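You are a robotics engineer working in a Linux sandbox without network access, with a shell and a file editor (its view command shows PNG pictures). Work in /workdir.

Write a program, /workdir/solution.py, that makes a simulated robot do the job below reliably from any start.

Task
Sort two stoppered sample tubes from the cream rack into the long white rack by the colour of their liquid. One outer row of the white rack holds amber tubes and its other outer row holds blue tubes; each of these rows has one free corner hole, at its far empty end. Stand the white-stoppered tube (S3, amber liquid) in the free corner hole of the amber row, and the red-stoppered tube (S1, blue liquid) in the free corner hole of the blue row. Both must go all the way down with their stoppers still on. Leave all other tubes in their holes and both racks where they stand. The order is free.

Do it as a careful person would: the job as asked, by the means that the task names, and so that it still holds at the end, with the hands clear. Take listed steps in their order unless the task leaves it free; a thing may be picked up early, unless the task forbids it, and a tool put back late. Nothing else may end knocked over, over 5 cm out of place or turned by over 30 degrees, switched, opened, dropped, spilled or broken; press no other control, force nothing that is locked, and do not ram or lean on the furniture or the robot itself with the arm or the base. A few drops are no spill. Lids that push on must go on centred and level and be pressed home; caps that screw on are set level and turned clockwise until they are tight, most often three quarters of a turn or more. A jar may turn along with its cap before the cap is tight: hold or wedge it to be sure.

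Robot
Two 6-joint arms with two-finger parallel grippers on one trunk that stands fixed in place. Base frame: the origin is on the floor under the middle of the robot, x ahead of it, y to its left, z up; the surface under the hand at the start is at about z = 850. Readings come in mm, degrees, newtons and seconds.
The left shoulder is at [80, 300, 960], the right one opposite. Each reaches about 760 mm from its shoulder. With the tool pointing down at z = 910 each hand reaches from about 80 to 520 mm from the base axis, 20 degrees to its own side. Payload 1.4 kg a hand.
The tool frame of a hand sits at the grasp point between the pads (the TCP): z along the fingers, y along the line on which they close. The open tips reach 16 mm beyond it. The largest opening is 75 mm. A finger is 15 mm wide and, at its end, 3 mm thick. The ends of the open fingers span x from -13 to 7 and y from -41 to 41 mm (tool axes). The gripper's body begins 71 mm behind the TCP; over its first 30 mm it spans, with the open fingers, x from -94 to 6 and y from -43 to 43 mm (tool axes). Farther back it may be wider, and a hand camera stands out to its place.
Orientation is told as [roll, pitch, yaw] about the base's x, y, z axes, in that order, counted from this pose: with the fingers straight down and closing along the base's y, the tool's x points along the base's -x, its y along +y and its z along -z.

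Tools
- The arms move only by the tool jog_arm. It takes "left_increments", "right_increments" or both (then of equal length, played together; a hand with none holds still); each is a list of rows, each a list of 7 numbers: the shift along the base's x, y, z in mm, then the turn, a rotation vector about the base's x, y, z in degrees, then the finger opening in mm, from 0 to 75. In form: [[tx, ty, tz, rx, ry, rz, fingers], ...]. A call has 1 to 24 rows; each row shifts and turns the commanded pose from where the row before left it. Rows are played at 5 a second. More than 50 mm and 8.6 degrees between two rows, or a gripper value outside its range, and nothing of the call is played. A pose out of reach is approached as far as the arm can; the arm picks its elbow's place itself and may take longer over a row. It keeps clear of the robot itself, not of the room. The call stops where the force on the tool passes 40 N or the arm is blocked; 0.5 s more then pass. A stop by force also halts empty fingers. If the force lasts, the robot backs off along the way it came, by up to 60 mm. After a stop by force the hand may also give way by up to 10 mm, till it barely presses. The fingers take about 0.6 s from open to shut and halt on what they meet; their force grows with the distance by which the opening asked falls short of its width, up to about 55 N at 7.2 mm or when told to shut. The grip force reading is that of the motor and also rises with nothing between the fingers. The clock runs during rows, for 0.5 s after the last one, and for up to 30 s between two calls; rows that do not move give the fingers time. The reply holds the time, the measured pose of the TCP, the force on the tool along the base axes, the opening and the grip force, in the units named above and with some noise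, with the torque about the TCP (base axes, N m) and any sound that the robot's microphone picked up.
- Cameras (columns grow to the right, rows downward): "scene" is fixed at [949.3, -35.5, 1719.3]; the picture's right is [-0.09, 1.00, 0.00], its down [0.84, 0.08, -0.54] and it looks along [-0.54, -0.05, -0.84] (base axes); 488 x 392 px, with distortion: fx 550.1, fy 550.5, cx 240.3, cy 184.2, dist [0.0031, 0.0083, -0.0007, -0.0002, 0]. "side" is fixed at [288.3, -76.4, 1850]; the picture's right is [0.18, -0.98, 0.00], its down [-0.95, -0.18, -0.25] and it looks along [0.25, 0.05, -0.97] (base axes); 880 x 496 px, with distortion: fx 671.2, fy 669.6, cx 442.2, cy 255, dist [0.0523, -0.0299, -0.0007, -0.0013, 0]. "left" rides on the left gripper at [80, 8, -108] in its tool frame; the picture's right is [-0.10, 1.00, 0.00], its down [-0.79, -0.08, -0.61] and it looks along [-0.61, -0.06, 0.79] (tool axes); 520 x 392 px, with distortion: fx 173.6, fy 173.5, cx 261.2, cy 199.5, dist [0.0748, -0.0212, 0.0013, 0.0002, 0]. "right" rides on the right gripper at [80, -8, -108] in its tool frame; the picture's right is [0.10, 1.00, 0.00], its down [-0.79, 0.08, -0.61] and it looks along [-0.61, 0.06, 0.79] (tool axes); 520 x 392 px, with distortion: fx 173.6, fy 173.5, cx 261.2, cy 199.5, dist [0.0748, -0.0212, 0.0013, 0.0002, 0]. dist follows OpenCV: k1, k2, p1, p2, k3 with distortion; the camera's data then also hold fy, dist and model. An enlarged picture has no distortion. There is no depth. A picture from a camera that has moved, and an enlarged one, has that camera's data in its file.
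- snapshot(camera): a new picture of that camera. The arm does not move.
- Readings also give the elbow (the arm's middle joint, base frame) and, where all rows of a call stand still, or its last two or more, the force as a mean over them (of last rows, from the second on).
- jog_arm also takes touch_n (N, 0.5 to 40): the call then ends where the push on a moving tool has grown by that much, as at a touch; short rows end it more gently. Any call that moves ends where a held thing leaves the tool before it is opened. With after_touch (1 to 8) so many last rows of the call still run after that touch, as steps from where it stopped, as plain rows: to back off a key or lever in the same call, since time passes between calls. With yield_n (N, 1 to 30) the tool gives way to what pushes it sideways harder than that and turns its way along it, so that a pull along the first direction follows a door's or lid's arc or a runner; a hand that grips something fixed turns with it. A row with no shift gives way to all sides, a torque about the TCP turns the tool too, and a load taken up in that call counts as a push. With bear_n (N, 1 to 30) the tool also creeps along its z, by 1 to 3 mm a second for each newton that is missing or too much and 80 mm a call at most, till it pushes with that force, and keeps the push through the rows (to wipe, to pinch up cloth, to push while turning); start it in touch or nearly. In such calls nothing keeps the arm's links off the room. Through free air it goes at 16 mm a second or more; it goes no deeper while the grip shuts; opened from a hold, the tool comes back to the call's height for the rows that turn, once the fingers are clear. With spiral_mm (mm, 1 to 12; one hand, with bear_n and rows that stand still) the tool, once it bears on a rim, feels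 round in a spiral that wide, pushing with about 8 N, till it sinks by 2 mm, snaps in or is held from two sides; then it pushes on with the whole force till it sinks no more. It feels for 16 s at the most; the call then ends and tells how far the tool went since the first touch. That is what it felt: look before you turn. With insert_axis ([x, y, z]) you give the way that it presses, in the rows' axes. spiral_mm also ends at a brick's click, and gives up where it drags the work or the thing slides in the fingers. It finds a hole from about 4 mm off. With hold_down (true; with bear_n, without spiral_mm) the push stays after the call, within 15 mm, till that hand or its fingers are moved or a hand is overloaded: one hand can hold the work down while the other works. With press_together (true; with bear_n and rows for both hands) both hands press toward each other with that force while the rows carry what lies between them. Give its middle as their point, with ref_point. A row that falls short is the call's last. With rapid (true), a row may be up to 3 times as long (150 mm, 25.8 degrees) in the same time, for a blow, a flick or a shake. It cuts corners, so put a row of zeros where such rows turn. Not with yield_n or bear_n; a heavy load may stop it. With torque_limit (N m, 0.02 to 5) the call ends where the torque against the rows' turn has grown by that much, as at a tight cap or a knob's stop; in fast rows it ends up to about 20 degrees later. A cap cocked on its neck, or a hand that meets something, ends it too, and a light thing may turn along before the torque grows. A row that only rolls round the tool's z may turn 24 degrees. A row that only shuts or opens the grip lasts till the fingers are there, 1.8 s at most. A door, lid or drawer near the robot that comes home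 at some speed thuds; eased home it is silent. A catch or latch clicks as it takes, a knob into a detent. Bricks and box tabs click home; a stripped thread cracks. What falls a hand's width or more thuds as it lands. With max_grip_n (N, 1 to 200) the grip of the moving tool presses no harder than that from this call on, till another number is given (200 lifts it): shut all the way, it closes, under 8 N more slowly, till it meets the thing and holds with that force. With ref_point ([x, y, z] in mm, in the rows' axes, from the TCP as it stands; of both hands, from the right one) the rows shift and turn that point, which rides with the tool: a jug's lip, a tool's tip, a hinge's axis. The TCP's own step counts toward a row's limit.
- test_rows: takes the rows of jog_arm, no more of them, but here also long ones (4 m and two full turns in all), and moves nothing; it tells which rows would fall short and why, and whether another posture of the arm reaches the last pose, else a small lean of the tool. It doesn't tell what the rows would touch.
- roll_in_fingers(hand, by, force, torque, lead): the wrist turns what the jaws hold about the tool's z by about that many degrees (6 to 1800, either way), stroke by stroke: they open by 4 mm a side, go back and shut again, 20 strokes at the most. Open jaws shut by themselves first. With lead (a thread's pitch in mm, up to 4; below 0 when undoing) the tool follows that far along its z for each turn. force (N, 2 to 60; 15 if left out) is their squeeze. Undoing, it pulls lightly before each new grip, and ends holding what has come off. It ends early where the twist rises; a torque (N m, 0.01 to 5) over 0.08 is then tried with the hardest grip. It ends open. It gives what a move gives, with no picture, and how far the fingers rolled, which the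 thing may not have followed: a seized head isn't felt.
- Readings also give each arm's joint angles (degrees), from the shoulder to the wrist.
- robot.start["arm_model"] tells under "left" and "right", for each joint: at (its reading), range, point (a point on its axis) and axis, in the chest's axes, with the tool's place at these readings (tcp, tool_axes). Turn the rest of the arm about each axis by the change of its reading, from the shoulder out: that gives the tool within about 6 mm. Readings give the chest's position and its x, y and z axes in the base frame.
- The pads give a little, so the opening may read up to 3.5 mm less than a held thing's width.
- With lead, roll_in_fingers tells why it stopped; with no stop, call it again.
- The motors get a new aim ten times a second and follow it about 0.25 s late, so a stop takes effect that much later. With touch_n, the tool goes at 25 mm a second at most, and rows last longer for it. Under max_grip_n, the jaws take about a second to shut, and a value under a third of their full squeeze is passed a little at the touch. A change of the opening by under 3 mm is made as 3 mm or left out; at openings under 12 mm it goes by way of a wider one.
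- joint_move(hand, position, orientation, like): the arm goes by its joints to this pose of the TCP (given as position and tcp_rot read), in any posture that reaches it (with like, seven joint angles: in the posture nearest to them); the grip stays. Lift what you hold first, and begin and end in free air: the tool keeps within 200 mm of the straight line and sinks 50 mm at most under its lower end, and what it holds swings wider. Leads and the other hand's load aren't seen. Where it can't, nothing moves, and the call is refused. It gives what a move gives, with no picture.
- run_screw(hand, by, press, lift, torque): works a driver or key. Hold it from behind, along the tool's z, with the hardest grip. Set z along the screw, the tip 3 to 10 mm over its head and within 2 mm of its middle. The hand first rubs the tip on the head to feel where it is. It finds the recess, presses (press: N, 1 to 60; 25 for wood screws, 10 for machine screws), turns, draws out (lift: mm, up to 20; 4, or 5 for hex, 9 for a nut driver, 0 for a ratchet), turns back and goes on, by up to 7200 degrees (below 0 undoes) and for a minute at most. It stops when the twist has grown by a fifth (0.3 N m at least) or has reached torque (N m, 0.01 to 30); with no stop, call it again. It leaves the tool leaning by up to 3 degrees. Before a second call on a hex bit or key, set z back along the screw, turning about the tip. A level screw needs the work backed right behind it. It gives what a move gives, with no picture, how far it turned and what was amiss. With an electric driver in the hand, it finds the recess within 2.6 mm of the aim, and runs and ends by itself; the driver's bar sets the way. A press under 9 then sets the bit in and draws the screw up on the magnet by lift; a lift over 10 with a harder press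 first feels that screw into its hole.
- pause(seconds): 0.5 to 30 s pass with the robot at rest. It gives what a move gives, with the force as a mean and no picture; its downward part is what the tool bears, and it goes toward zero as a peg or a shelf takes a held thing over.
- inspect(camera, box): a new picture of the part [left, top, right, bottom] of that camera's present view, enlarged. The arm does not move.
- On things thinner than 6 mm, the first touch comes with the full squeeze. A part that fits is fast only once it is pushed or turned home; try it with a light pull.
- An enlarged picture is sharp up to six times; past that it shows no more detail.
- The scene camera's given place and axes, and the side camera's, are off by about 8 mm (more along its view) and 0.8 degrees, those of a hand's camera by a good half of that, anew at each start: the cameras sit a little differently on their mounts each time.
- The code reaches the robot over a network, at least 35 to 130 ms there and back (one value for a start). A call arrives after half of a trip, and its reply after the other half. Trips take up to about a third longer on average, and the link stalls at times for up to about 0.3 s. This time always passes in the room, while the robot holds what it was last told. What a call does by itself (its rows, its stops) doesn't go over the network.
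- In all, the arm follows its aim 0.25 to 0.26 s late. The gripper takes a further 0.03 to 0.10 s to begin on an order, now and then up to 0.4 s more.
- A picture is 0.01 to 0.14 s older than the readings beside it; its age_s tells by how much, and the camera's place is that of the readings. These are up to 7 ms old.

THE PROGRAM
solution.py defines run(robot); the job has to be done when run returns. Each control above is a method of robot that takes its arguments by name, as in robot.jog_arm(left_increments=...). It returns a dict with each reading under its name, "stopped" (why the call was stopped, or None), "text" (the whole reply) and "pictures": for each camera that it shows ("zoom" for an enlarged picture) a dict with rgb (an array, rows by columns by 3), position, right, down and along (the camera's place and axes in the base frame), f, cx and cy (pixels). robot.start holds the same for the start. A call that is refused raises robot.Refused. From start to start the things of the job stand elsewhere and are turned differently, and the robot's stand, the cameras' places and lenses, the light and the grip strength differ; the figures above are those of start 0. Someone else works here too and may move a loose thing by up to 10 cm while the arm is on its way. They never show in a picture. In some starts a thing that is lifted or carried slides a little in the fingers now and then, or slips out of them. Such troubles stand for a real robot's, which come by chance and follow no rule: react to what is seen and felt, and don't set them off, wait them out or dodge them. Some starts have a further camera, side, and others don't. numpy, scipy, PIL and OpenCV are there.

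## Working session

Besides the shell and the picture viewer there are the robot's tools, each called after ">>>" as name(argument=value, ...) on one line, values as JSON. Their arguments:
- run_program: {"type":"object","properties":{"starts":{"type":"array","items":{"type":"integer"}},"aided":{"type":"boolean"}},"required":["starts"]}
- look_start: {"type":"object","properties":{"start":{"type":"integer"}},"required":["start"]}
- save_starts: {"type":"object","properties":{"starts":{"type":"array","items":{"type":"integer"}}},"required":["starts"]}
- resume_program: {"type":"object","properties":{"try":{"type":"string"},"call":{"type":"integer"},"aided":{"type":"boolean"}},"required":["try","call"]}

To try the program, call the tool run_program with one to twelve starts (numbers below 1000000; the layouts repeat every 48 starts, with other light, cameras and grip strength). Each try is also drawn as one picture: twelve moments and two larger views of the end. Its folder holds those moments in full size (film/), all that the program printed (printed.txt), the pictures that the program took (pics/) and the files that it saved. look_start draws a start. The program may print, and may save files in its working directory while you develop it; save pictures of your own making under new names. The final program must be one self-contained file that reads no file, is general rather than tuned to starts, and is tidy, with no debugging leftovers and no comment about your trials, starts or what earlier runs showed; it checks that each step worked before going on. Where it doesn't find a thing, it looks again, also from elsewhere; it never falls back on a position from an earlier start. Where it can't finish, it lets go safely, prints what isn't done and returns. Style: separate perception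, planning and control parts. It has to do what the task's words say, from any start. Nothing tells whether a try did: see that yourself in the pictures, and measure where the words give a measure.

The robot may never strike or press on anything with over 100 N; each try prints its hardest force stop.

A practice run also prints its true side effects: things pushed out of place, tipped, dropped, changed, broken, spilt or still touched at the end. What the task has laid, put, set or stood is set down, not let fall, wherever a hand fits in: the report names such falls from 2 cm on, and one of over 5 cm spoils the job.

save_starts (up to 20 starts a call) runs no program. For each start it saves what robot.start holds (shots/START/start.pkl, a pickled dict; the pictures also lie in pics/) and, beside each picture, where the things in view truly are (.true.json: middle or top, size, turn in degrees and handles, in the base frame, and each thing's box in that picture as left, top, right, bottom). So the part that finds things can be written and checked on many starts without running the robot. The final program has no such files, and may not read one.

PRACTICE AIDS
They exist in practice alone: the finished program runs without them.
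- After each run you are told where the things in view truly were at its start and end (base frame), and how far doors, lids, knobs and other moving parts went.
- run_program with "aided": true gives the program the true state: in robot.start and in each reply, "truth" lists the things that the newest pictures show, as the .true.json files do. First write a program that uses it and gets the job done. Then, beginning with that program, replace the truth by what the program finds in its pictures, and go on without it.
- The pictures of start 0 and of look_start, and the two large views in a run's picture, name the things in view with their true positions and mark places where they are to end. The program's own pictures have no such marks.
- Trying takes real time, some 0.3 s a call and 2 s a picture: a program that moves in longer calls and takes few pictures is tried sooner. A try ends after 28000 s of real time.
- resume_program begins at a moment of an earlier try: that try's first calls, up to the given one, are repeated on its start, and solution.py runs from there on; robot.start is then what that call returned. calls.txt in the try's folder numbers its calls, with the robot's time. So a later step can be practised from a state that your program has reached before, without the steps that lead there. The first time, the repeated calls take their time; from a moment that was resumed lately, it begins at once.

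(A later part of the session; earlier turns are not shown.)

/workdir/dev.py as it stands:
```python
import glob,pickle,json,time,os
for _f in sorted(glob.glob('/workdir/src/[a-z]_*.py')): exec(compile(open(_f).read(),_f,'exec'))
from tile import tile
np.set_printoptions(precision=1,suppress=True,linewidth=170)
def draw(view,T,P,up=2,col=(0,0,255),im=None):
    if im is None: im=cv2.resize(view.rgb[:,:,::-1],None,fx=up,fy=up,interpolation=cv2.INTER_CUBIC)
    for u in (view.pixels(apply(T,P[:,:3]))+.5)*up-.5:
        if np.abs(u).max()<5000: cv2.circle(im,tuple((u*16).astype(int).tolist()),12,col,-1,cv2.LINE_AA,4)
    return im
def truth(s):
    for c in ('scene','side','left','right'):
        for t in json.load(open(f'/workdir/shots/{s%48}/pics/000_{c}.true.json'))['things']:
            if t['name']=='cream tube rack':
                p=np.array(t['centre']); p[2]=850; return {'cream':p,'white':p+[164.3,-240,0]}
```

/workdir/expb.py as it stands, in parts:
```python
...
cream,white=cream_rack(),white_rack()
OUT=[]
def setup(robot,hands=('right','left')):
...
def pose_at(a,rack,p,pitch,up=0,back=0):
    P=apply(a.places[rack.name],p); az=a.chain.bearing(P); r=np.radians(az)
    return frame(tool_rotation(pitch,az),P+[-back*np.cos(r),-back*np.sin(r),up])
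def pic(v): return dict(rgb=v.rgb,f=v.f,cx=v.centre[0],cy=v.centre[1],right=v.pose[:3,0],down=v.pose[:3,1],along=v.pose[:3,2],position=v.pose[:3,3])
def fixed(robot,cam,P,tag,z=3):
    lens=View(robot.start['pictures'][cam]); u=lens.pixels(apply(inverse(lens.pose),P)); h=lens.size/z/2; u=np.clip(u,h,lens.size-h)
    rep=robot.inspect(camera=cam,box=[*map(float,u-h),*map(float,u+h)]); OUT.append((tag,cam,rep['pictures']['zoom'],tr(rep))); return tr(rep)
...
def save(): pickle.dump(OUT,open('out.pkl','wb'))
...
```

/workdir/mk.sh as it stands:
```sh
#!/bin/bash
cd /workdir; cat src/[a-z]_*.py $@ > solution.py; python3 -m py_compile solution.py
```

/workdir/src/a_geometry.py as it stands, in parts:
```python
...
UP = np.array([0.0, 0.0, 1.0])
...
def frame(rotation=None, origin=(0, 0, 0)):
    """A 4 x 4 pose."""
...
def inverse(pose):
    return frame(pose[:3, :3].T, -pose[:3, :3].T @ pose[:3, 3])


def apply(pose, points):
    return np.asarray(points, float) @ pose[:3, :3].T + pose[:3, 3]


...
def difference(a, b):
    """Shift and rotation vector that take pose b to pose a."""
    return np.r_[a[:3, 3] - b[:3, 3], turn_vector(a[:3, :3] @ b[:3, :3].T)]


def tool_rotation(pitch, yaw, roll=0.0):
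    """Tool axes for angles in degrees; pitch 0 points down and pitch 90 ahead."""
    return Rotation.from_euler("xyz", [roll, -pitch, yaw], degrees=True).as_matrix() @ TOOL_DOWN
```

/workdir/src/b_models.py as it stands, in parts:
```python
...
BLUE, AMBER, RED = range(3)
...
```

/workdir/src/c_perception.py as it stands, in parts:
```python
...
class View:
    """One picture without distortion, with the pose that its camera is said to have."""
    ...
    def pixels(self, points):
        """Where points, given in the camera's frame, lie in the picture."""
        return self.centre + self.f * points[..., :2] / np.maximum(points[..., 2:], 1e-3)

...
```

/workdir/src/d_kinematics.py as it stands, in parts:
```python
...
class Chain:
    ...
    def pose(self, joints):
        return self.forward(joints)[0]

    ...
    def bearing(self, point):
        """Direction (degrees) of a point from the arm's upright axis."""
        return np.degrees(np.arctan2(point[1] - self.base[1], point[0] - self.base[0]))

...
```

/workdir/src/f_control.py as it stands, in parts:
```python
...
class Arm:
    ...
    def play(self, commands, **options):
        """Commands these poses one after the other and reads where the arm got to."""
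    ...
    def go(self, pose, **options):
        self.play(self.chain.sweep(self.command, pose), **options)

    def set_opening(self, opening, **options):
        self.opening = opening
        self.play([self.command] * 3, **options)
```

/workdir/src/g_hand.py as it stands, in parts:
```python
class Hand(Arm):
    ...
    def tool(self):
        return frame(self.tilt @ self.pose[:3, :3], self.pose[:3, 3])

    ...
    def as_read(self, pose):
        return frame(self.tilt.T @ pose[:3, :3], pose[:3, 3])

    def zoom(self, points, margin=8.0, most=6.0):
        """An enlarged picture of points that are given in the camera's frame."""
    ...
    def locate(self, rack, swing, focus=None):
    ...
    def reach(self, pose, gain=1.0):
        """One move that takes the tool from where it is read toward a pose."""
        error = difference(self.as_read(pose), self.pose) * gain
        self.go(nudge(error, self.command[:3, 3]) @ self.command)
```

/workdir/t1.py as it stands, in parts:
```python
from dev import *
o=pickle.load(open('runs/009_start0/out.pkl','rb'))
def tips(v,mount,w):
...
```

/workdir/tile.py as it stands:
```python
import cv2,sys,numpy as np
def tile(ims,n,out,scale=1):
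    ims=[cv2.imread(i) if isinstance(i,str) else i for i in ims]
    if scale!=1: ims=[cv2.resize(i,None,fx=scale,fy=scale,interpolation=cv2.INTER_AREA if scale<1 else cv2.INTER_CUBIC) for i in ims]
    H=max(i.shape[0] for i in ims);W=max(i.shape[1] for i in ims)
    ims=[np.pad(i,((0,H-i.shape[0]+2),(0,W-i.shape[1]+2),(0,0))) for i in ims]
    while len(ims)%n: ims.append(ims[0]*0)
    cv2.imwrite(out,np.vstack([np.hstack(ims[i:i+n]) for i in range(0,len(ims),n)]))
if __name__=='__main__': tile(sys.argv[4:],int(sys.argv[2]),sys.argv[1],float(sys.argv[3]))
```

>>> run_program(starts=[9])

```text
start 9: the program ran to its end; ended at 174 s after 188 calls; force stops 0; side effects: none; picture: runs/011_start9/film.png
truly, at the start (base frame, mm): sample tube middle [383.0, 154.0, 905.0], turned -90.0 degrees; white rack back row hole 15 top [592.0, -206.0, 887.0], turned -90.0 degrees; sample tube middle [383.0, 206.0, 905.0], turned -90.0 degrees; white rack front row hole 1 top [526.0, 6.0, 887.0], turned -90.0 degrees; tube stopper middle [383.0, 206.0, 957.0], turned -90.0 degrees; glass test tube middle [408.0, 179.0, 905.0], turned -90.0 degrees; cream tube rack middle [396.0, 140.0, 881.0], turned -90.0 degrees; tube stopper middle [383.0, 154.0, 957.0], turned -90.0 degrees; glass test tube middle [528.0, -206.0, 937.0], turned -90.0 degrees; glass test tube middle [408.0, 128.0, 905.0], turned -90.0 degrees; glass test tube middle [528.0, -191.0, 937.0], turned -90.0 degrees; glass test tube middle [528.0, -176.0, 937.0], turned -90.0 degrees; glass test tube middle [528.0, -161.0, 937.0], turned -90.0 degrees; glass test tube middle [527.0, -145.0, 937.0], turned -90.0 degrees; glass test tube middle [527.0, -130.0, 937.0], turned -90.0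 degrees; blank tube middle [383.0, 76.0, 905.0], turned -90.0 degrees
truly, at the end (base frame, mm): sample tube middle [383.0, 154.0, 905.0], turned -90.0 degrees; white rack back row hole 15 top [592.0, -206.0, 887.0], turned -90.0 degrees; sample tube middle [385.0, 205.0, 905.0], turned -90.0 degrees; white rack front row hole 1 top [526.0, 6.0, 887.0], turned -90.0 degrees; tube stopper middle [386.0, 205.0, 957.0], turned -90.0 degrees; tube stopper middle [382.0, 154.0, 957.0], turned -90.0 degrees; glass test tube middle [411.0, 179.0, 905.0], turned -90.0 degrees; glass test tube middle [408.0, 127.0, 905.0], turned -90.0 degrees; cream tube rack middle [397.0, 140.0, 881.0], turned -90.0 degrees; blank tube middle [383.0, 76.0, 905.0], turned -90.0 degrees; glass test tube middle [528.0, -206.0, 937.0], turned -90.0 degrees; glass test tube middle [528.0, -191.0, 937.0], turned -90.0 degrees; glass test tube middle [528.0, -176.0, 937.0], turned -90.0 degrees; glass test tube middle [528.0, -161.0, 937.0], turned -90.0 degrees; glass test tube middle [527.0, -145.0, 937.0], turned -90.0 degrees; glass test tube middle [527.0, -130.0, 937.0], turned -90.0 degrees
right True [  82.3   -6.3 -106.7]
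left True [  86.8    8.8 -112.7]
60 0 0 at [ 0.3 -0.6  0.6] widths [13.5, 13.5, 13.3, 13.0, 12.7]
60 -12 0 at [  1.5   1.2 -12.5] widths [12.7, 12.7, 12.2, 12.0]
60 -20 0 at [ -0.7   0.2 -19.8] widths [12.0, 12.0, 11.7, 11.7, 11.4]
60 -20 8 at [ -7.4   0.6 -20.7] widths [11.2, 11.2, 11.2, 11.2]
60 -12 12 at [-12.    0.1 -13.4] widths [10.9, 10.9, 10.9, 10.9]
60 8 0 at [ 0.4 -0.2  8. ] widths [13.8, 13.8, 13.5, 13.3]
60 16 0 at [-0.   0.4 16. ] widths [13.5, 13.5, 13.0, 13.0]
30 -10 0 at [ 0.6 -1.  -7.3] widths [12.7, 12.5, 12.2, 12.0]
30 -20 0 at [ -0.2   0.6 -19.9] widths [11.2, 11.2, 11.2, 11.2]
80 -20 0 at [  1.4  -0.2 -19.9] widths [11.4, 11.4, 11.4, 11.2]
80 -15 8 at [ -9.    0.2 -15.2] widths [11.4, 11.4, 11.2, 10.9]
```

```bash
cd /workdir; cat > t3.py <<'E'
from dev import *
import sys
o=pickle.load(open(sys.argv[1]+'/out.pkl','rb'))
def lab(x,flip):
    im=np.ascontiguousarray(x[2]['rgb'][::flip,::flip,::-1]); cv2.putText(im,str(x[0]),(5,22),0,.8,(0,255,0),2); return im
own=[lab(x,-1) for x in o if x[1] in('left','right')]; fx=[lab(x,1) for x in o if x[1] not in('left','right')]
n=int(sys.argv[2]) if len(sys.argv)>2 else 4
if own: tile(own,n,'v/a.png',3/n)
if fx: tile(fx,n,'v/b.png',3/n)
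E
python3 t3.py runs/011_start9
```

```text
(no output)
```

View /workdir/v/a.png

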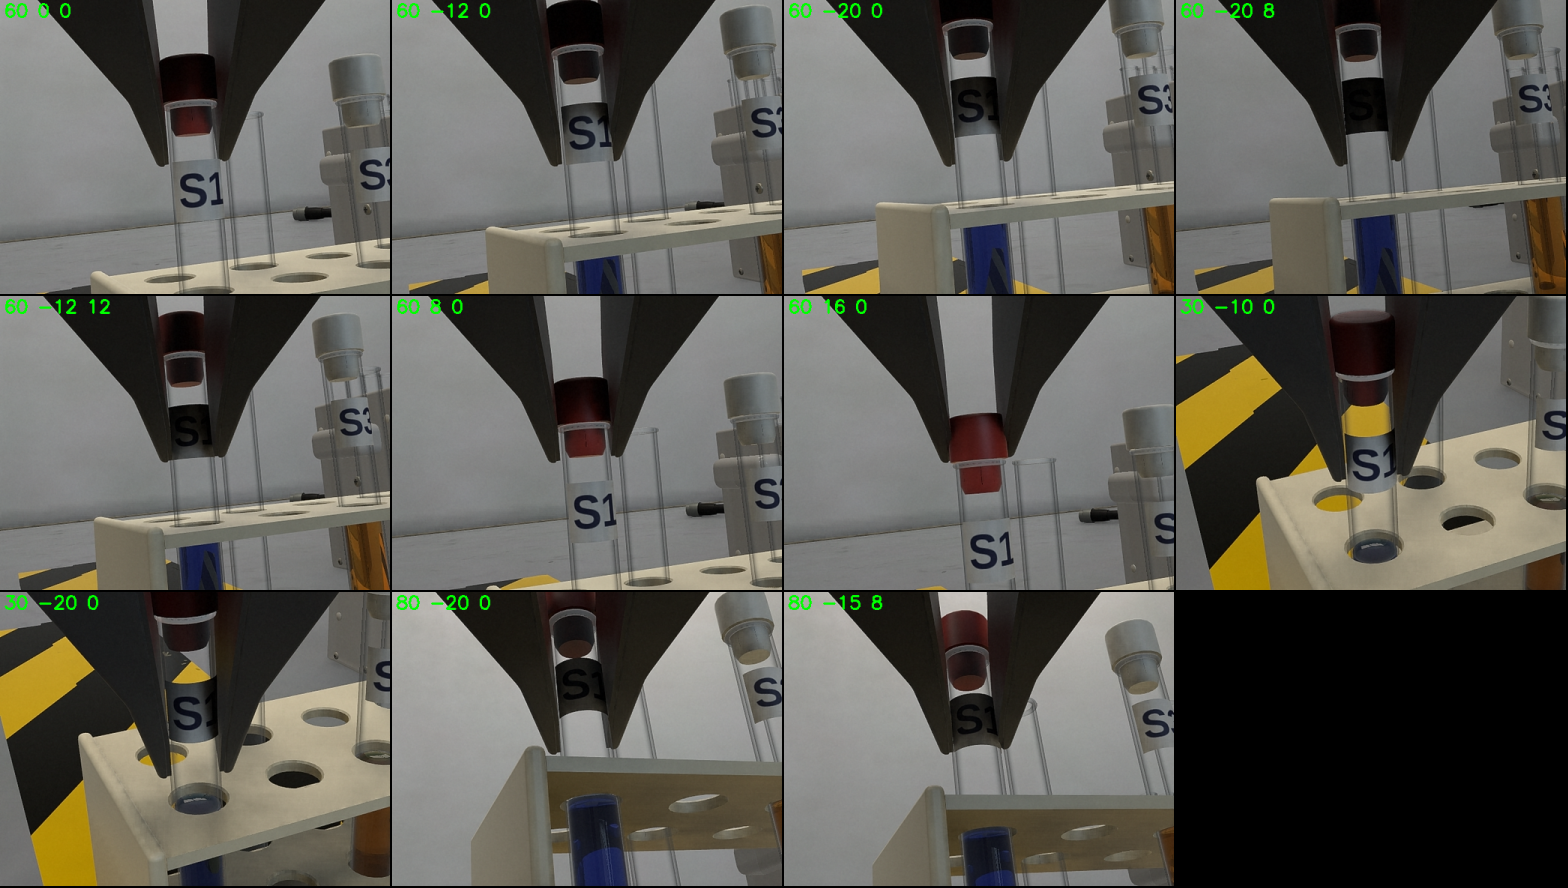

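```bash
cd /workdir; cat > t6.py <<'E'
from dev import *
for s in (27,37,5,31,1,35,39,3,29,12,17,9,26,4):
    st=pickle.load(open(f'shots/{s}/start.pkl','rb')); P=truth(s)['cream']+[197,-346,105]; o=f'{s} {P}'
    for c in ('scene','side'):
        v=View(st['pictures'][c]); d=v.pose[:3,3]-P; o+=f' | {c} {v.pixels(apply(inverse(v.pose),P))} of {v.size} dir {d/d[2]*100}'
    print(o)
E
python3 t6.py
```

```text
27 [ 822. -156.  955.] | scene [390.1 276.7] of [488 392] dir [-61.9 -96.1 100. ] | side [557.9 150.1] of [880 496] dir [-46.   20.4 100. ]
37 [ 818. -156.  955.] | scene [371.4 168.3] of [488 392] dir [-120.2  -74.7  100. ] | side [463.2 150.3] of [880 496] dir [-49.5  22.7 100. ]
5 [ 821. -256.  955.] | scene [106.  184.8] of [488 392] dir [ 30.1 127.7 100. ] | side [559.5 127.3] of [880 496] dir [-31.4  21.5 100. ]
31 [ 784. -106.  955.] | scene [323.6 198.6] of [488 392] dir [-40.9 -79.  100. ] | side [636.3 281.3] of [880 496] dir [-45.9  -4.6 100. ]
1 [ 769. -156.  955.] | scene [356.3 203.3] of [488 392] dir [-55.5 -76.  100. ] | side [511.3 451.4] of [880 496] dir [ -8.4  -7.9 100. ]
35 [ 777. -256.  955.] | scene [366.2 254.8] of [488 392] dir [-58.  -65.3 100. ] | side [470.8 435.1] of [880 496] dir [ -9.    2.4 100. ]
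39 [ 749. -156.  955.] | scene [356.2 250.6] of [488 392] dir [-60.3 -99.7 100. ] | side [592.9 403.4] of [880 496] dir [-22.9   3.8 100. ]
3 [ 743. -156.  955.] | scene [374.7 188.4] of [488 392] dir [-101.5  -87.2  100. ] | side [624.1 175.4] of [880 496] dir [-48.   10.9 100. ]
29 [ 740. -156.  955.] | scene [370.4 194.7] of [488 392] dir [-80.6 -76.2 100. ] | side [277.2 422. ] of [880 496] dir [  3.4  25.  100. ]
12 [ 697. -109.  955.] | scene [366.6 188.1] of [488 392] dir [-88.9 -91.3 100. ] | side [456.5 140.6] of [880 496] dir [-39.1  20.8 100. ]
17 [ 714. -256.  955.] | scene [136.2 321.5] of [488 392] dir [ 50.2  12.4 100. ] | side [572.3 109.9] of [880 496] dir [-21.3  22.2 100. ]
9 [ 593. -206.  955.] | scene [142.4 277.5] of [488 392] dir [ 51.6  23.1 100. ] | side [651.  251.3] of [880 496] dir [-50.4   2.9 100. ]
26 [647.  77. 955.] | scene [148.9 279.6] of [488 392] dir [ 73.3  22.2 100. ] | side [508.  140.4] of [880 496] dir [-31.6  14.7 100. ]
4 [ 647. -283.  955.] | scene [368.3 229. ] of [488 392] dir [-59.1 -56.1 100. ] | side [575.4 441. ] of [880 496] dir [-20.    1.6 100. ]
```

View /workdir/v/c.png

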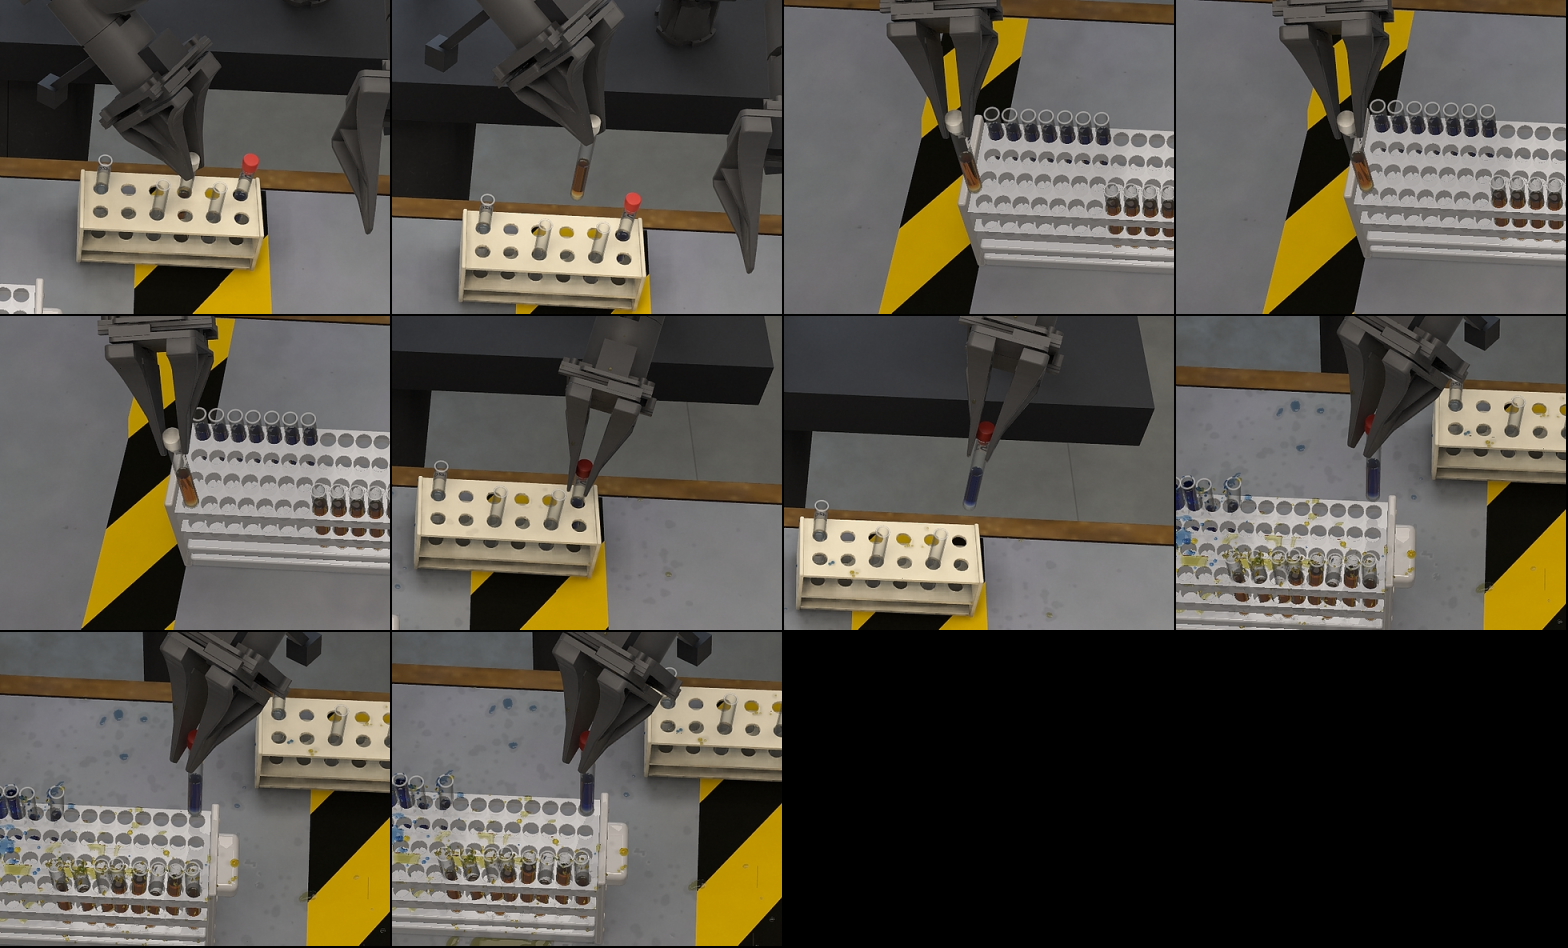

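```bash
cd /workdir; cat > t7.py <<'E'
from dev import *
o=pickle.load(open('runs/010_start9/out.pkl','rb'))
own=[x for x in o if x[1] in('left','right')]
ims=[]
for i in (2,3,10,11):
    x=own[i]; im=x[2]['rgb'][::-1,::-1,::-1]; v=View(x[2]); u=v.size-1-v.pixels(apply(inverse(x[3]@x[4]),x[3][:3,3]-[0,0,50])); print(v.f,u)
    c=int(u[0]); ims.append(cv2.resize(im[:340,max(c-55,0):c+55],None,fx=3,fy=3,interpolation=cv2.INTER_CUBIC))
tile(ims,4,'v/a.png')
E
python3 t7.py
```

```text
325.7 [260.  177.6]
323.6 [260.2 176.6]
325.4 [257.9 177. ]
326.3 [257.8 177.3]
```

View /workdir/v/a.png

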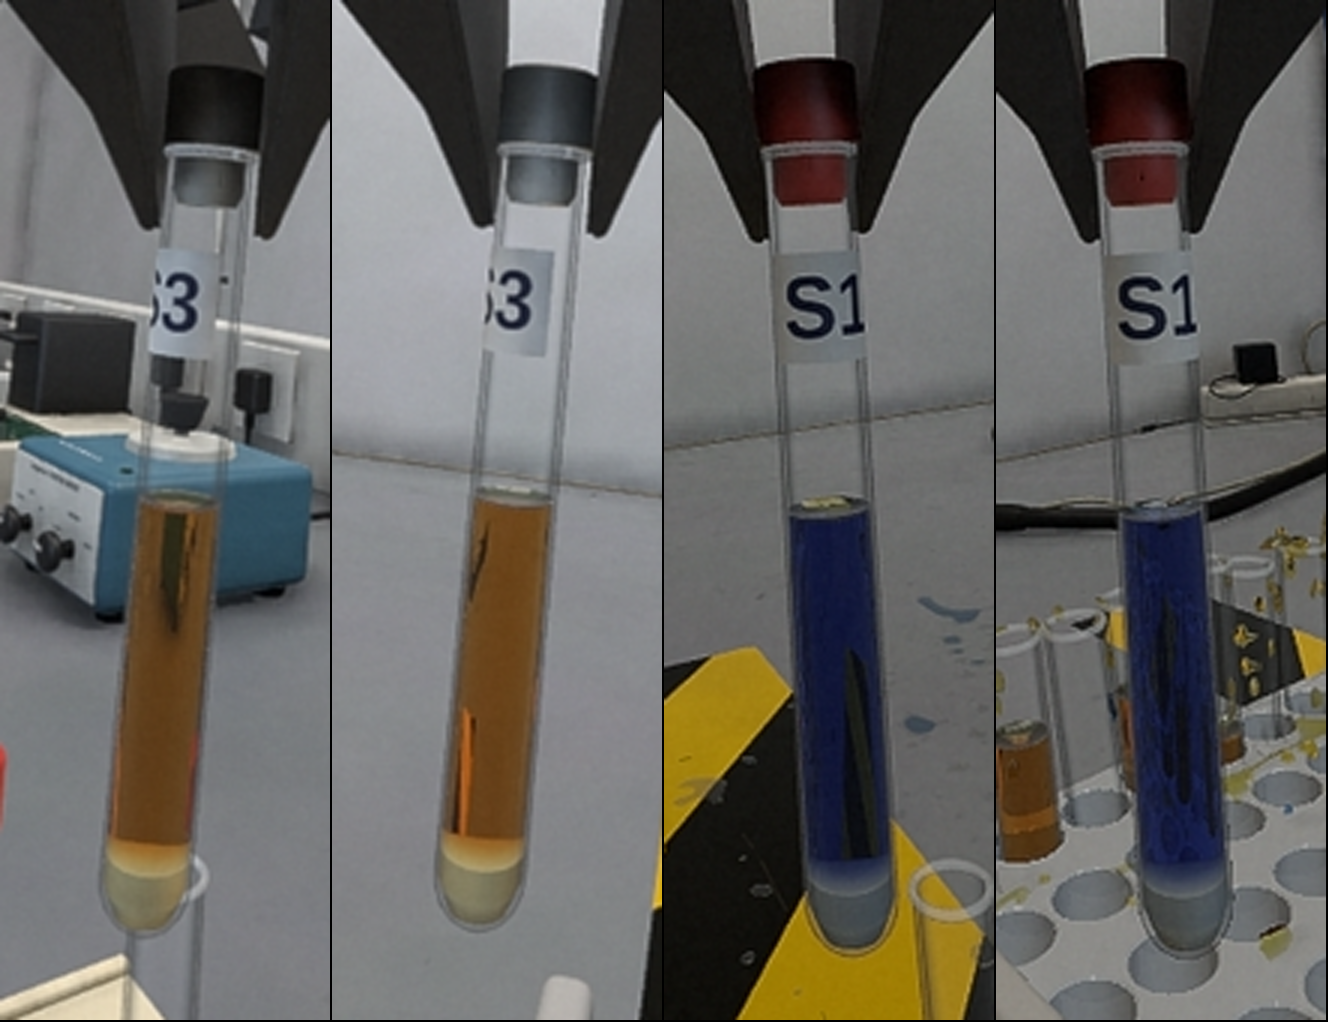

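```bash
cd /workdir; cat >> expb.py <<'E'
def grip_pose(a,rack,hole,pitch,up=0,h0=77,z0=12):
    P=apply(a.places[rack.name],np.r_[hole[:2],rack.seat]); R=tool_rotation(pitch,a.chain.bearing(P))
    return frame(R,P+(h0+up)*UP-R@[7,0,z0])
def closeups(robot,a,held,tag,rack=None,hole=None):
    T=inverse(a.mount)@held
    for k,(lo,hi) in dict(top=(75,118),low=(-14,30),all=(-25,118)).items():
        v=a.zoom(apply(T,[[0,0,lo],[0,0,hi]]),4); OUT.append((f'{tag} {k}',a.hand,pic(v),a.tool(),a.mount,dict(a.places),a.width,held))
def scene(robot,P,tag):
    return fixed(robot,'scene',P,tag,6)
def pick(robot,a,hole,pitch,force):
    a.go(pose_at(a,cream,np.r_[hole,105],45,up=80,back=30)); a.locate(cream,.18)
    a.opening=28
    a.go(a.as_read(grip_pose(a,cream,hole,pitch,up=62)))
    for u in (48,34,20,8,0):
        a.locate(cream,.04); a.reach(grip_pose(a,cream,hole,pitch,up=u))
    a.opening=0; a.play([a.command]*8,max_grip_n=force)
    s=a.locate(cream,.04)[1]; held=inverse(a.tool())@a.places['cream']@frame(None,np.r_[hole,5])
    print('gripped',a.width,round(s,2),(a.tool()@inverse(grip_pose(a,cream,hole,pitch)))[:3,3]*0+difference(a.tool(),grip_pose(a,cream,hole,pitch))[:3])
    closeups(robot,a,held,'rack')
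    for up in (20,45,75,135): a.reach(grip_pose(a,cream,hole,pitch,up=up))
    closeups(robot,a,held,'air')
    return held
E
cat > exp8.py <<'E'
def run(robot):
    H,W=setup(robot)
    for a,hole,colour,pitch,force in ((H['left'],[-13,65],BLUE,55,4),(H['right'],[-13,13],AMBER,62,15)):
        held=pick(robot,a,hole,pitch,force); goal=white.goals[colour]
        a.places['white']=frame(None,(a.places['cream'][:3,3]-W['cream'][:3,3])*[0,0,1])@W['white']
        a.go(a.as_read(grip_pose(a,white,goal,pitch-10,up=140)))
        print('look',a.locate(white,.18)[1])
        a.go(a.as_read(grip_pose(a,white,goal,pitch,up=105)))
        def tip():
            v,s=a.locate(white,.04); OUT.append(('rackview',a.hand+'R',pic(v),a.tool(),a.mount,dict(a.places),a.width,held))
            return apply(inverse(a.places['white'])@a.tool()@held,[0,0,0])-goal-[0,0,66]
        def shift(d): a.play([frame(None,a.places['white'][:3,:3]@d)@a.command])
        for up in (22,14): shift([0,0,up]-tip())
        for off in ([0,0],[0,-2 if colour==BLUE else 2],[2.5,0],[-2.5,0]):
            for k in range(8):
                e=np.r_[off,7]-tip()
                if np.hypot(*e[:2])<.6 and abs(e[2])<3: break
                shift(e*[.8,.8,.7])
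            print('off',off,k,e,scene(robot,apply(W['white'],goal+[0,0,100]),f'{colour} {off}'))
            closeups(robot,a,held,f'{colour} {off}')
            line=''
            for k in range(6):
                shift([0,0,-4]); line+=f' {tip()}'
            print(line,a.force,a.width); closeups(robot,a,held,f'{colour} {off} in'); print(scene(robot,apply(W['white'],goal+[0,0,100]),f'{colour} {off} in'))
            shift([0,0,40])
        for k in range(8):
            e=np.r_[0,0,7]-tip()
            if np.hypot(*e[:2])<.6 and abs(e[2])<3: break
            shift(e*[.8,.8,.7])
        line=''
        for k in range(14):
            t=tip(); line+=f' {t}'
            if t[2]<-56: break
            shift([-t[0]*.5,-t[1]*.5,-min(7,t[2]+59)])
        print(line)
        a.set_opening(20); a.go(frame(None,[0,0,60])@a.command)
        a.go(frame(tool_rotation(80,0),a.chain.base+[470,0,1120]))
    save()
E
./mk.sh expb.py exp8.py
```

```text
(no output)
```

>>> run_program(starts=[9], aided=true)

```text
start 9: the program ran to its end; ended at 224 s after 439 calls; force stops 0; side effects: spilled 37 ml or g; something was spilt; picture: runs/012_start9/film.png
truly, at the start (base frame, mm): sample tube middle [383.0, 154.0, 905.0], turned -90.0 degrees; white rack back row hole 15 top [592.0, -206.0, 887.0], turned -90.0 degrees; sample tube middle [383.0, 206.0, 905.0], turned -90.0 degrees; white rack front row hole 1 top [526.0, 6.0, 887.0], turned -90.0 degrees; tube stopper middle [383.0, 206.0, 957.0], turned -90.0 degrees; glass test tube middle [408.0, 179.0, 905.0], turned -90.0 degrees; cream tube rack middle [396.0, 140.0, 881.0], turned -90.0 degrees; tube stopper middle [383.0, 154.0, 957.0], turned -90.0 degrees; glass test tube middle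 [528.0, -206.0, 937.0], turned -90.0 degrees; glass test tube middle [408.0, 128.0, 905.0], turned -90.0 degrees; glass test tube middle [528.0, -191.0, 937.0], turned -90.0 degrees; glass test tube middle [528.0, -176.0, 937.0], turned -90.0 degrees; glass test tube middle [528.0, -161.0, 937.0], turned -90.0 degrees; glass test tube middle [527.0, -145.0, 937.0], turned -90.0 degrees; glass test tube middle [527.0, -130.0, 937.0], turned -90.0 degrees; blank tube middle [383.0, 76.0, 905.0], turned -90.0 degrees
truly, at the end (base frame, mm): sample tube middle [581.0, -209.0, 937.0], turned -90.0 degrees; white rack back row hole 15 top [581.0, -209.0, 887.0], turned -92.0 degrees; sample tube middle [525.0, 7.0, 937.0], turned -109.0 degrees; white rack front row hole 1 top [526.0, 6.0, 887.0], turned -92.0 degrees; tube stopper middle [580.0, -209.0, 989.0], turned -90.0 degrees; glass test tube middle [516.0, -206.0, 937.0], turned -95.0 degrees; glass test tube middle [517.0, -190.0, 937.0], turned -129.0 degrees; glass test tube middle [517.0, -172.0, 939.0], turned -57.0 degrees; glass test tube middle [519.0, -161.0, 937.0], turned -126.0 degrees; glass test tube middle [519.0, -141.0, 937.0], turned -146.0 degrees; glass test tube middle [521.0, -127.0, 940.0], turned -93.0 degrees; glass test tube middle [520.0, -115.0, 937.0], turned -96.0 degrees; glass test tube middle [587.0, -105.0, 939.0], turned -92.0 degrees; glass test tube middle [405.0, 177.0, 905.0], turned -89.0 degrees; glass test tube middle [586.0, -88.0, 937.0], turned -161.0 degrees; white test tube rack middle [554.0, -93.0, 908.0], turned -92.0 degrees
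truly, parts that move: vortex mixer speed dial turns from 0 (shut) to 140 (open) degrees: 0 at the start, 0 to 0 on the way, 0 at the end
 2)]
 [1.5 1.3 0.3] [ 1.7  1.2 -2.9] [ 1.9  1.2 -7.2] [  2.1   1.  -10.4] [  2.    1.1 -13.9] [  2.3   0.9 -17.1] [ 2.4 -3.   2.5] 13.0
[('s', 383.0, 154.0, 905.0, 1), ('s', 526.0, 7.0, 937.0, 2), ('t', 527.0, 7.0, 1038.0, 2)]
off [-2.5, 0] 7 [0.7 1.1 0.1] [('s', 383.0, 154.0, 905.0, 1), ('s', 526.0, 7.0, 937.0, 2), ('t', 522.0, 5.0, 1062.0, 3)]
 [-2.9 -1.2  7.2] [-2.8 -1.3  4.1] [-2.8 -1.2  0.3] [-3.3 -0.9 -5.9] [-3.6 -0.7 -9.3] [ -3.8  -0.6 -13.4] [ 4.5 -2.4  1.8] 13.0
[('s', 383.0, 154.0, 905.0, 1), ('s', 526.0, 7.0, 937.0, 2), ('t', 522.0, 5.0, 1042.0, 3)]
 [-0.1 -0.5  9.4] [0.1 1.1 0.5] [ 1.2  0.6 -4.4] [ -0.6   1.8 -14.6] [  0.2   1.2 -20. ] [  1.2   0.5 -23.3] [  0.7   0.8 -30.1] [  0.1   1.2 -37.1] [  0.6   0.9 -42.3] [  1.2   0.5 -45.9] [ -0.1   1.2 -53.7] [  0.6   0.3 -59.5]
gripped 13.0 0.7 [1.  1.3 0.9]
look 0.21145879197390446
off [0, 0] 7 [-2.1  0.3  1.3] [('s', 602.0, -205.0, 1003.0, 5), ('s', 526.0, 7.0, 937.0, 2), ('t', 597.0, -205.0, 1055.0, 6)]
 [ 1.  -0.6  3.2] [ 1.8 -0.4  1.9] [ 2.4 -0.3  0. ] [-0.2 -0.4 -4. ] [ 0.3 -0.3 -7.3] [-0.6 -2.1 -9.4] [0.6 0.2 2.2] 13.0
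[('s', 602.0, -205.0, 989.0, 8), ('s', 526.0, 7.0, 937.0, 2), ('t', 595.0, -206.0, 1041.0, 8)]
off [0, 2] 6 [ 0.4 -0.3  0.5] [('s', 590.0, -203.0, 1010.0, 7), ('s', 526.0, 7.0, 937.0, 2), ('t', 583.0, -203.0, 1061.0, 7)]
 [-0.2  2.5  5.5] [-0.7  2.4  1.8] [-1.1  2.4 -1.6] [ 1.4  3.  -1.3] [ 2.8  3.3 -1.1] [ 5.   3.8 -0.9] [4.3 0.4 3.2] 13.0
[('s', 590.0, -203.0, 1002.0, 6), ('s', 526.0, 7.0, 937.0, 2), ('t', 584.0, -202.0, 1053.0, 7)]
off [2.5, 0] 4 [-0.5 -0.1  1.3] [('s', 590.0, -206.0, 1008.0, 5), ('s', 526.0, 7.0, 937.0, 2), ('t', 585.0, -206.0, 1060.0, 5)]
 [4.3 0.3 5.1] [4.3 0.2 1.6] [ 5.   0.4 -0.9] [ 7.4  0.8 -0.6] [ 9.1  1.1 -1.7] [  5.1   0.2 -13.4] [ 0.7 -0.3  2.8] 13.0
[('s', 589.0, -206.0, 989.0, 3), ('s', 526.0, 7.0, 937.0, 2), ('t', 586.0, -206.0, 1041.0, 3)]
off [-2.5, 0] 7 [-1.  -0.4 -2.8] [('s', 583.0, -206.0, 1009.0, 2), ('s', 526.0, 7.0, 937.0, 2), ('t', 581.0, -205.0, 1061.0, 2)]
 [-1.9  0.5  4.8] [-1.7  0.5  2.4] [-1.1  0.7  0.8] [ 0.4  1.  -0.2] [ 1.4  1.1 -0.9] [ 2.2  1.3 -2.3] [ 0.2 -0.4  2.4] 13.0
[('s', 586.0, -205.0, 1000.0, 5), ('s', 526.0, 7.0, 937.0, 2), ('t', 582.0, -205.0, 1052.0, 4)]
 [-0.3 -0.4  5.1] [2.4 0.1 7.3] [ 0.6 -0.3 -1.3] [ 2.7  0.1 -5.7] [  0.5  -0.3 -13.4] [  2.1  -0.2 -19.3] [  1.2  -0.1 -25.3] [  1.6  -0.  -30.9] [  2.4   0.1 -34.4] [  5.2   0.8 -35.2] [  7.9   1.1 -34.7] [ 10.4   1.6 -34.4] [ 12.9   2.  -34. ] [ 11.6   0.4 -33.2]
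```

```bash
cd /workdir; head -20 runs/012_start9/printed.txt | cut -c1-250; cat > t8.py <<'E'
from dev import *
import sys
o=pickle.load(open(sys.argv[1]+'/out.pkl','rb'))
def lab(x):
    flip=1 if x[1] in('scene','side') else -1
    im=np.ascontiguousarray(x[2]['rgb'][::flip,::flip,::-1]); cv2.putText(im,str(x[0]),(5,22),0,.8,(0,255,0),2); return im
sel=[x for x in o if eval(sys.argv[2])]
n=int(sys.argv[3]); print(len(sel)); tile([lab(x) for x in sel][:n*n],n,'v/a.png',3/n)
E
python3 t8.py runs/012_start9 "x[0].endswith('all')" 5
```

```text
right True [  82.3   -6.3 -106.7]
left True [  86.8    8.8 -112.7]
gripped 13.0 0.82 [-0.2 -0.1 -1.8]
look 1.0987042640121718
off [0, 0] 7 [ 0.1  0.7 -0.3] [('s', 383.0, 154.0, 905.0, 1), ('s', 525.0, 6.0, 1010.0, 1), ('t', 524.0, 6.0, 1062.0, 1)]
 [ 0.3 -0.8  5.9] [ 0.5 -0.9  3.3] [-0.1 -0.4 -2.6] [ 0.6 -0.8 -6.3] [  0.2  -0.5 -10. ] [ -0.7   0.1 -16.7] [ 3.1 -3.   0.9] 13.0
[('s', 383.0, 154.0, 905.0, 1), ('s', 525.0, 7.0, 986.0, 1), ('t', 524.0, 6.0, 1038.0, 1)]
off [0, -2] 7 [ 0.7  0.4 -0.3] [('s', 383.0, 154.0, 905.0, 1), ('s', 525.0, 3.0, 1010.0, 2), ('t', 524.0, 4.0, 1062.0, 2)]
 [ 2.2 -4.4  8.3] [ 0.9 -3.6  2.6] [ 1.7 -4.1 -0.7] [ 4.5 -5.9 -0.8] [ 5.2 -5.6 -5.7] [  2.6  -3.9 -12.1] [0.  0.5 1. ] 13.0
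[('s', 383.0, 154.0, 905.0, 1), ('s', 526.0, 5.0, 991.0, 2), ('t', 526.0, 3.0, 1043.0, 2)]
off [2.5, 0] 7 [-0.7 -0.2 -1.2] [('s', 383.0, 154.0, 905.0, 1), ('s', 526.0, 7.0, 937.0, 2), ('t', 527.0, 7.0, 1062.0, 2)]
 [1.5 1.3 0.3] [ 1.7  1.2 -2.9] [ 1.9  1.2 -7.2] [  2.1   1.  -10.4] [  2.    1.1 -13.9] [  2.3   0.9 -17.1] [ 2.4 -3.   2.5] 13.0
[('s', 383.0, 154.0, 905.0, 1), ('s', 526.0, 7.0, 937.0, 2), ('t', 527.0, 7.0, 1038.0, 2)]
off [-2.5, 0] 7 [0.7 1.1 0.1] [('s', 383.0, 154.0, 905.0, 1), ('s', 526.0, 7.0, 937.0, 2), ('t', 522.0, 5.0, 1062.0, 3)]
 [-2.9 -1.2  7.2] [-2.8 -1.3  4.1] [-2.8 -1.2  0.3] [-3.3 -0.9 -5.9] [-3.6 -0.7 -9.3] [ -3.8  -0.6 -13.4] [ 4.5 -2.4  1.8] 13.0
[('s', 383.0, 154.0, 905.0, 1), ('s', 526.0, 7.0, 937.0, 2), ('t', 522.0, 5.0, 1042.0, 3)]
 [-0.1 -0.5  9.4] [0.1 1.1 0.5] [ 1.2  0.6 -4.4] [ -0.6   1.8 -14.6] [  0.2   1.2 -20. ] [  1.2   0.5 -23.3] [  0.7   0.8 -30.1] [  0.1   1.2 -37.1] [  0.6   0.9 -42.3] [  1.2   0.5 -45.9] [ -0.1   1.2 -53.7] [  0.6   0.3 -59.5]
gripped 13.0 0.7 [1.  1.3 0.9]
look 0.21145879197390446
off [0, 0] 7 [-2.1  0.3  1.3] [('s', 602.0, -205.0, 1003.0, 5), ('s', 526.0, 7.0, 937.0, 2), ('t', 597.0, -205.0, 1055.0, 6)]
20
```

View /workdir/v/a.png

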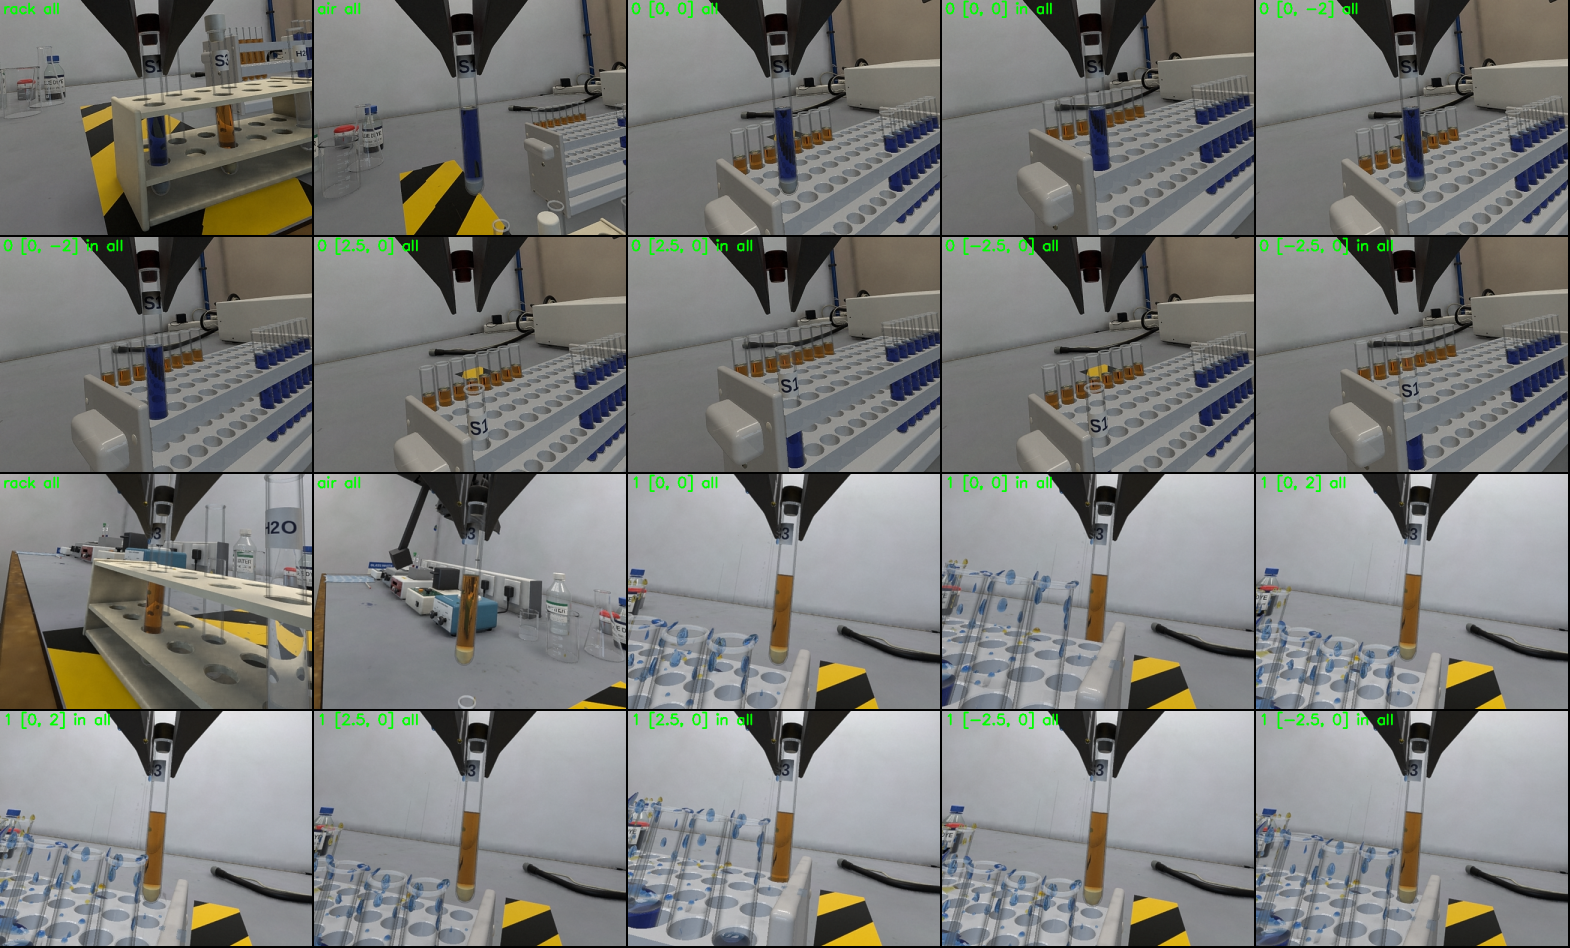

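```bash
cd /workdir; python3 t8.py runs/012_start9 "x[0] in ('rack top','air top','air low','0 [0, 0] low','1 [0, 0] low','0 [0, 0]')" 3
```

```text
9
```

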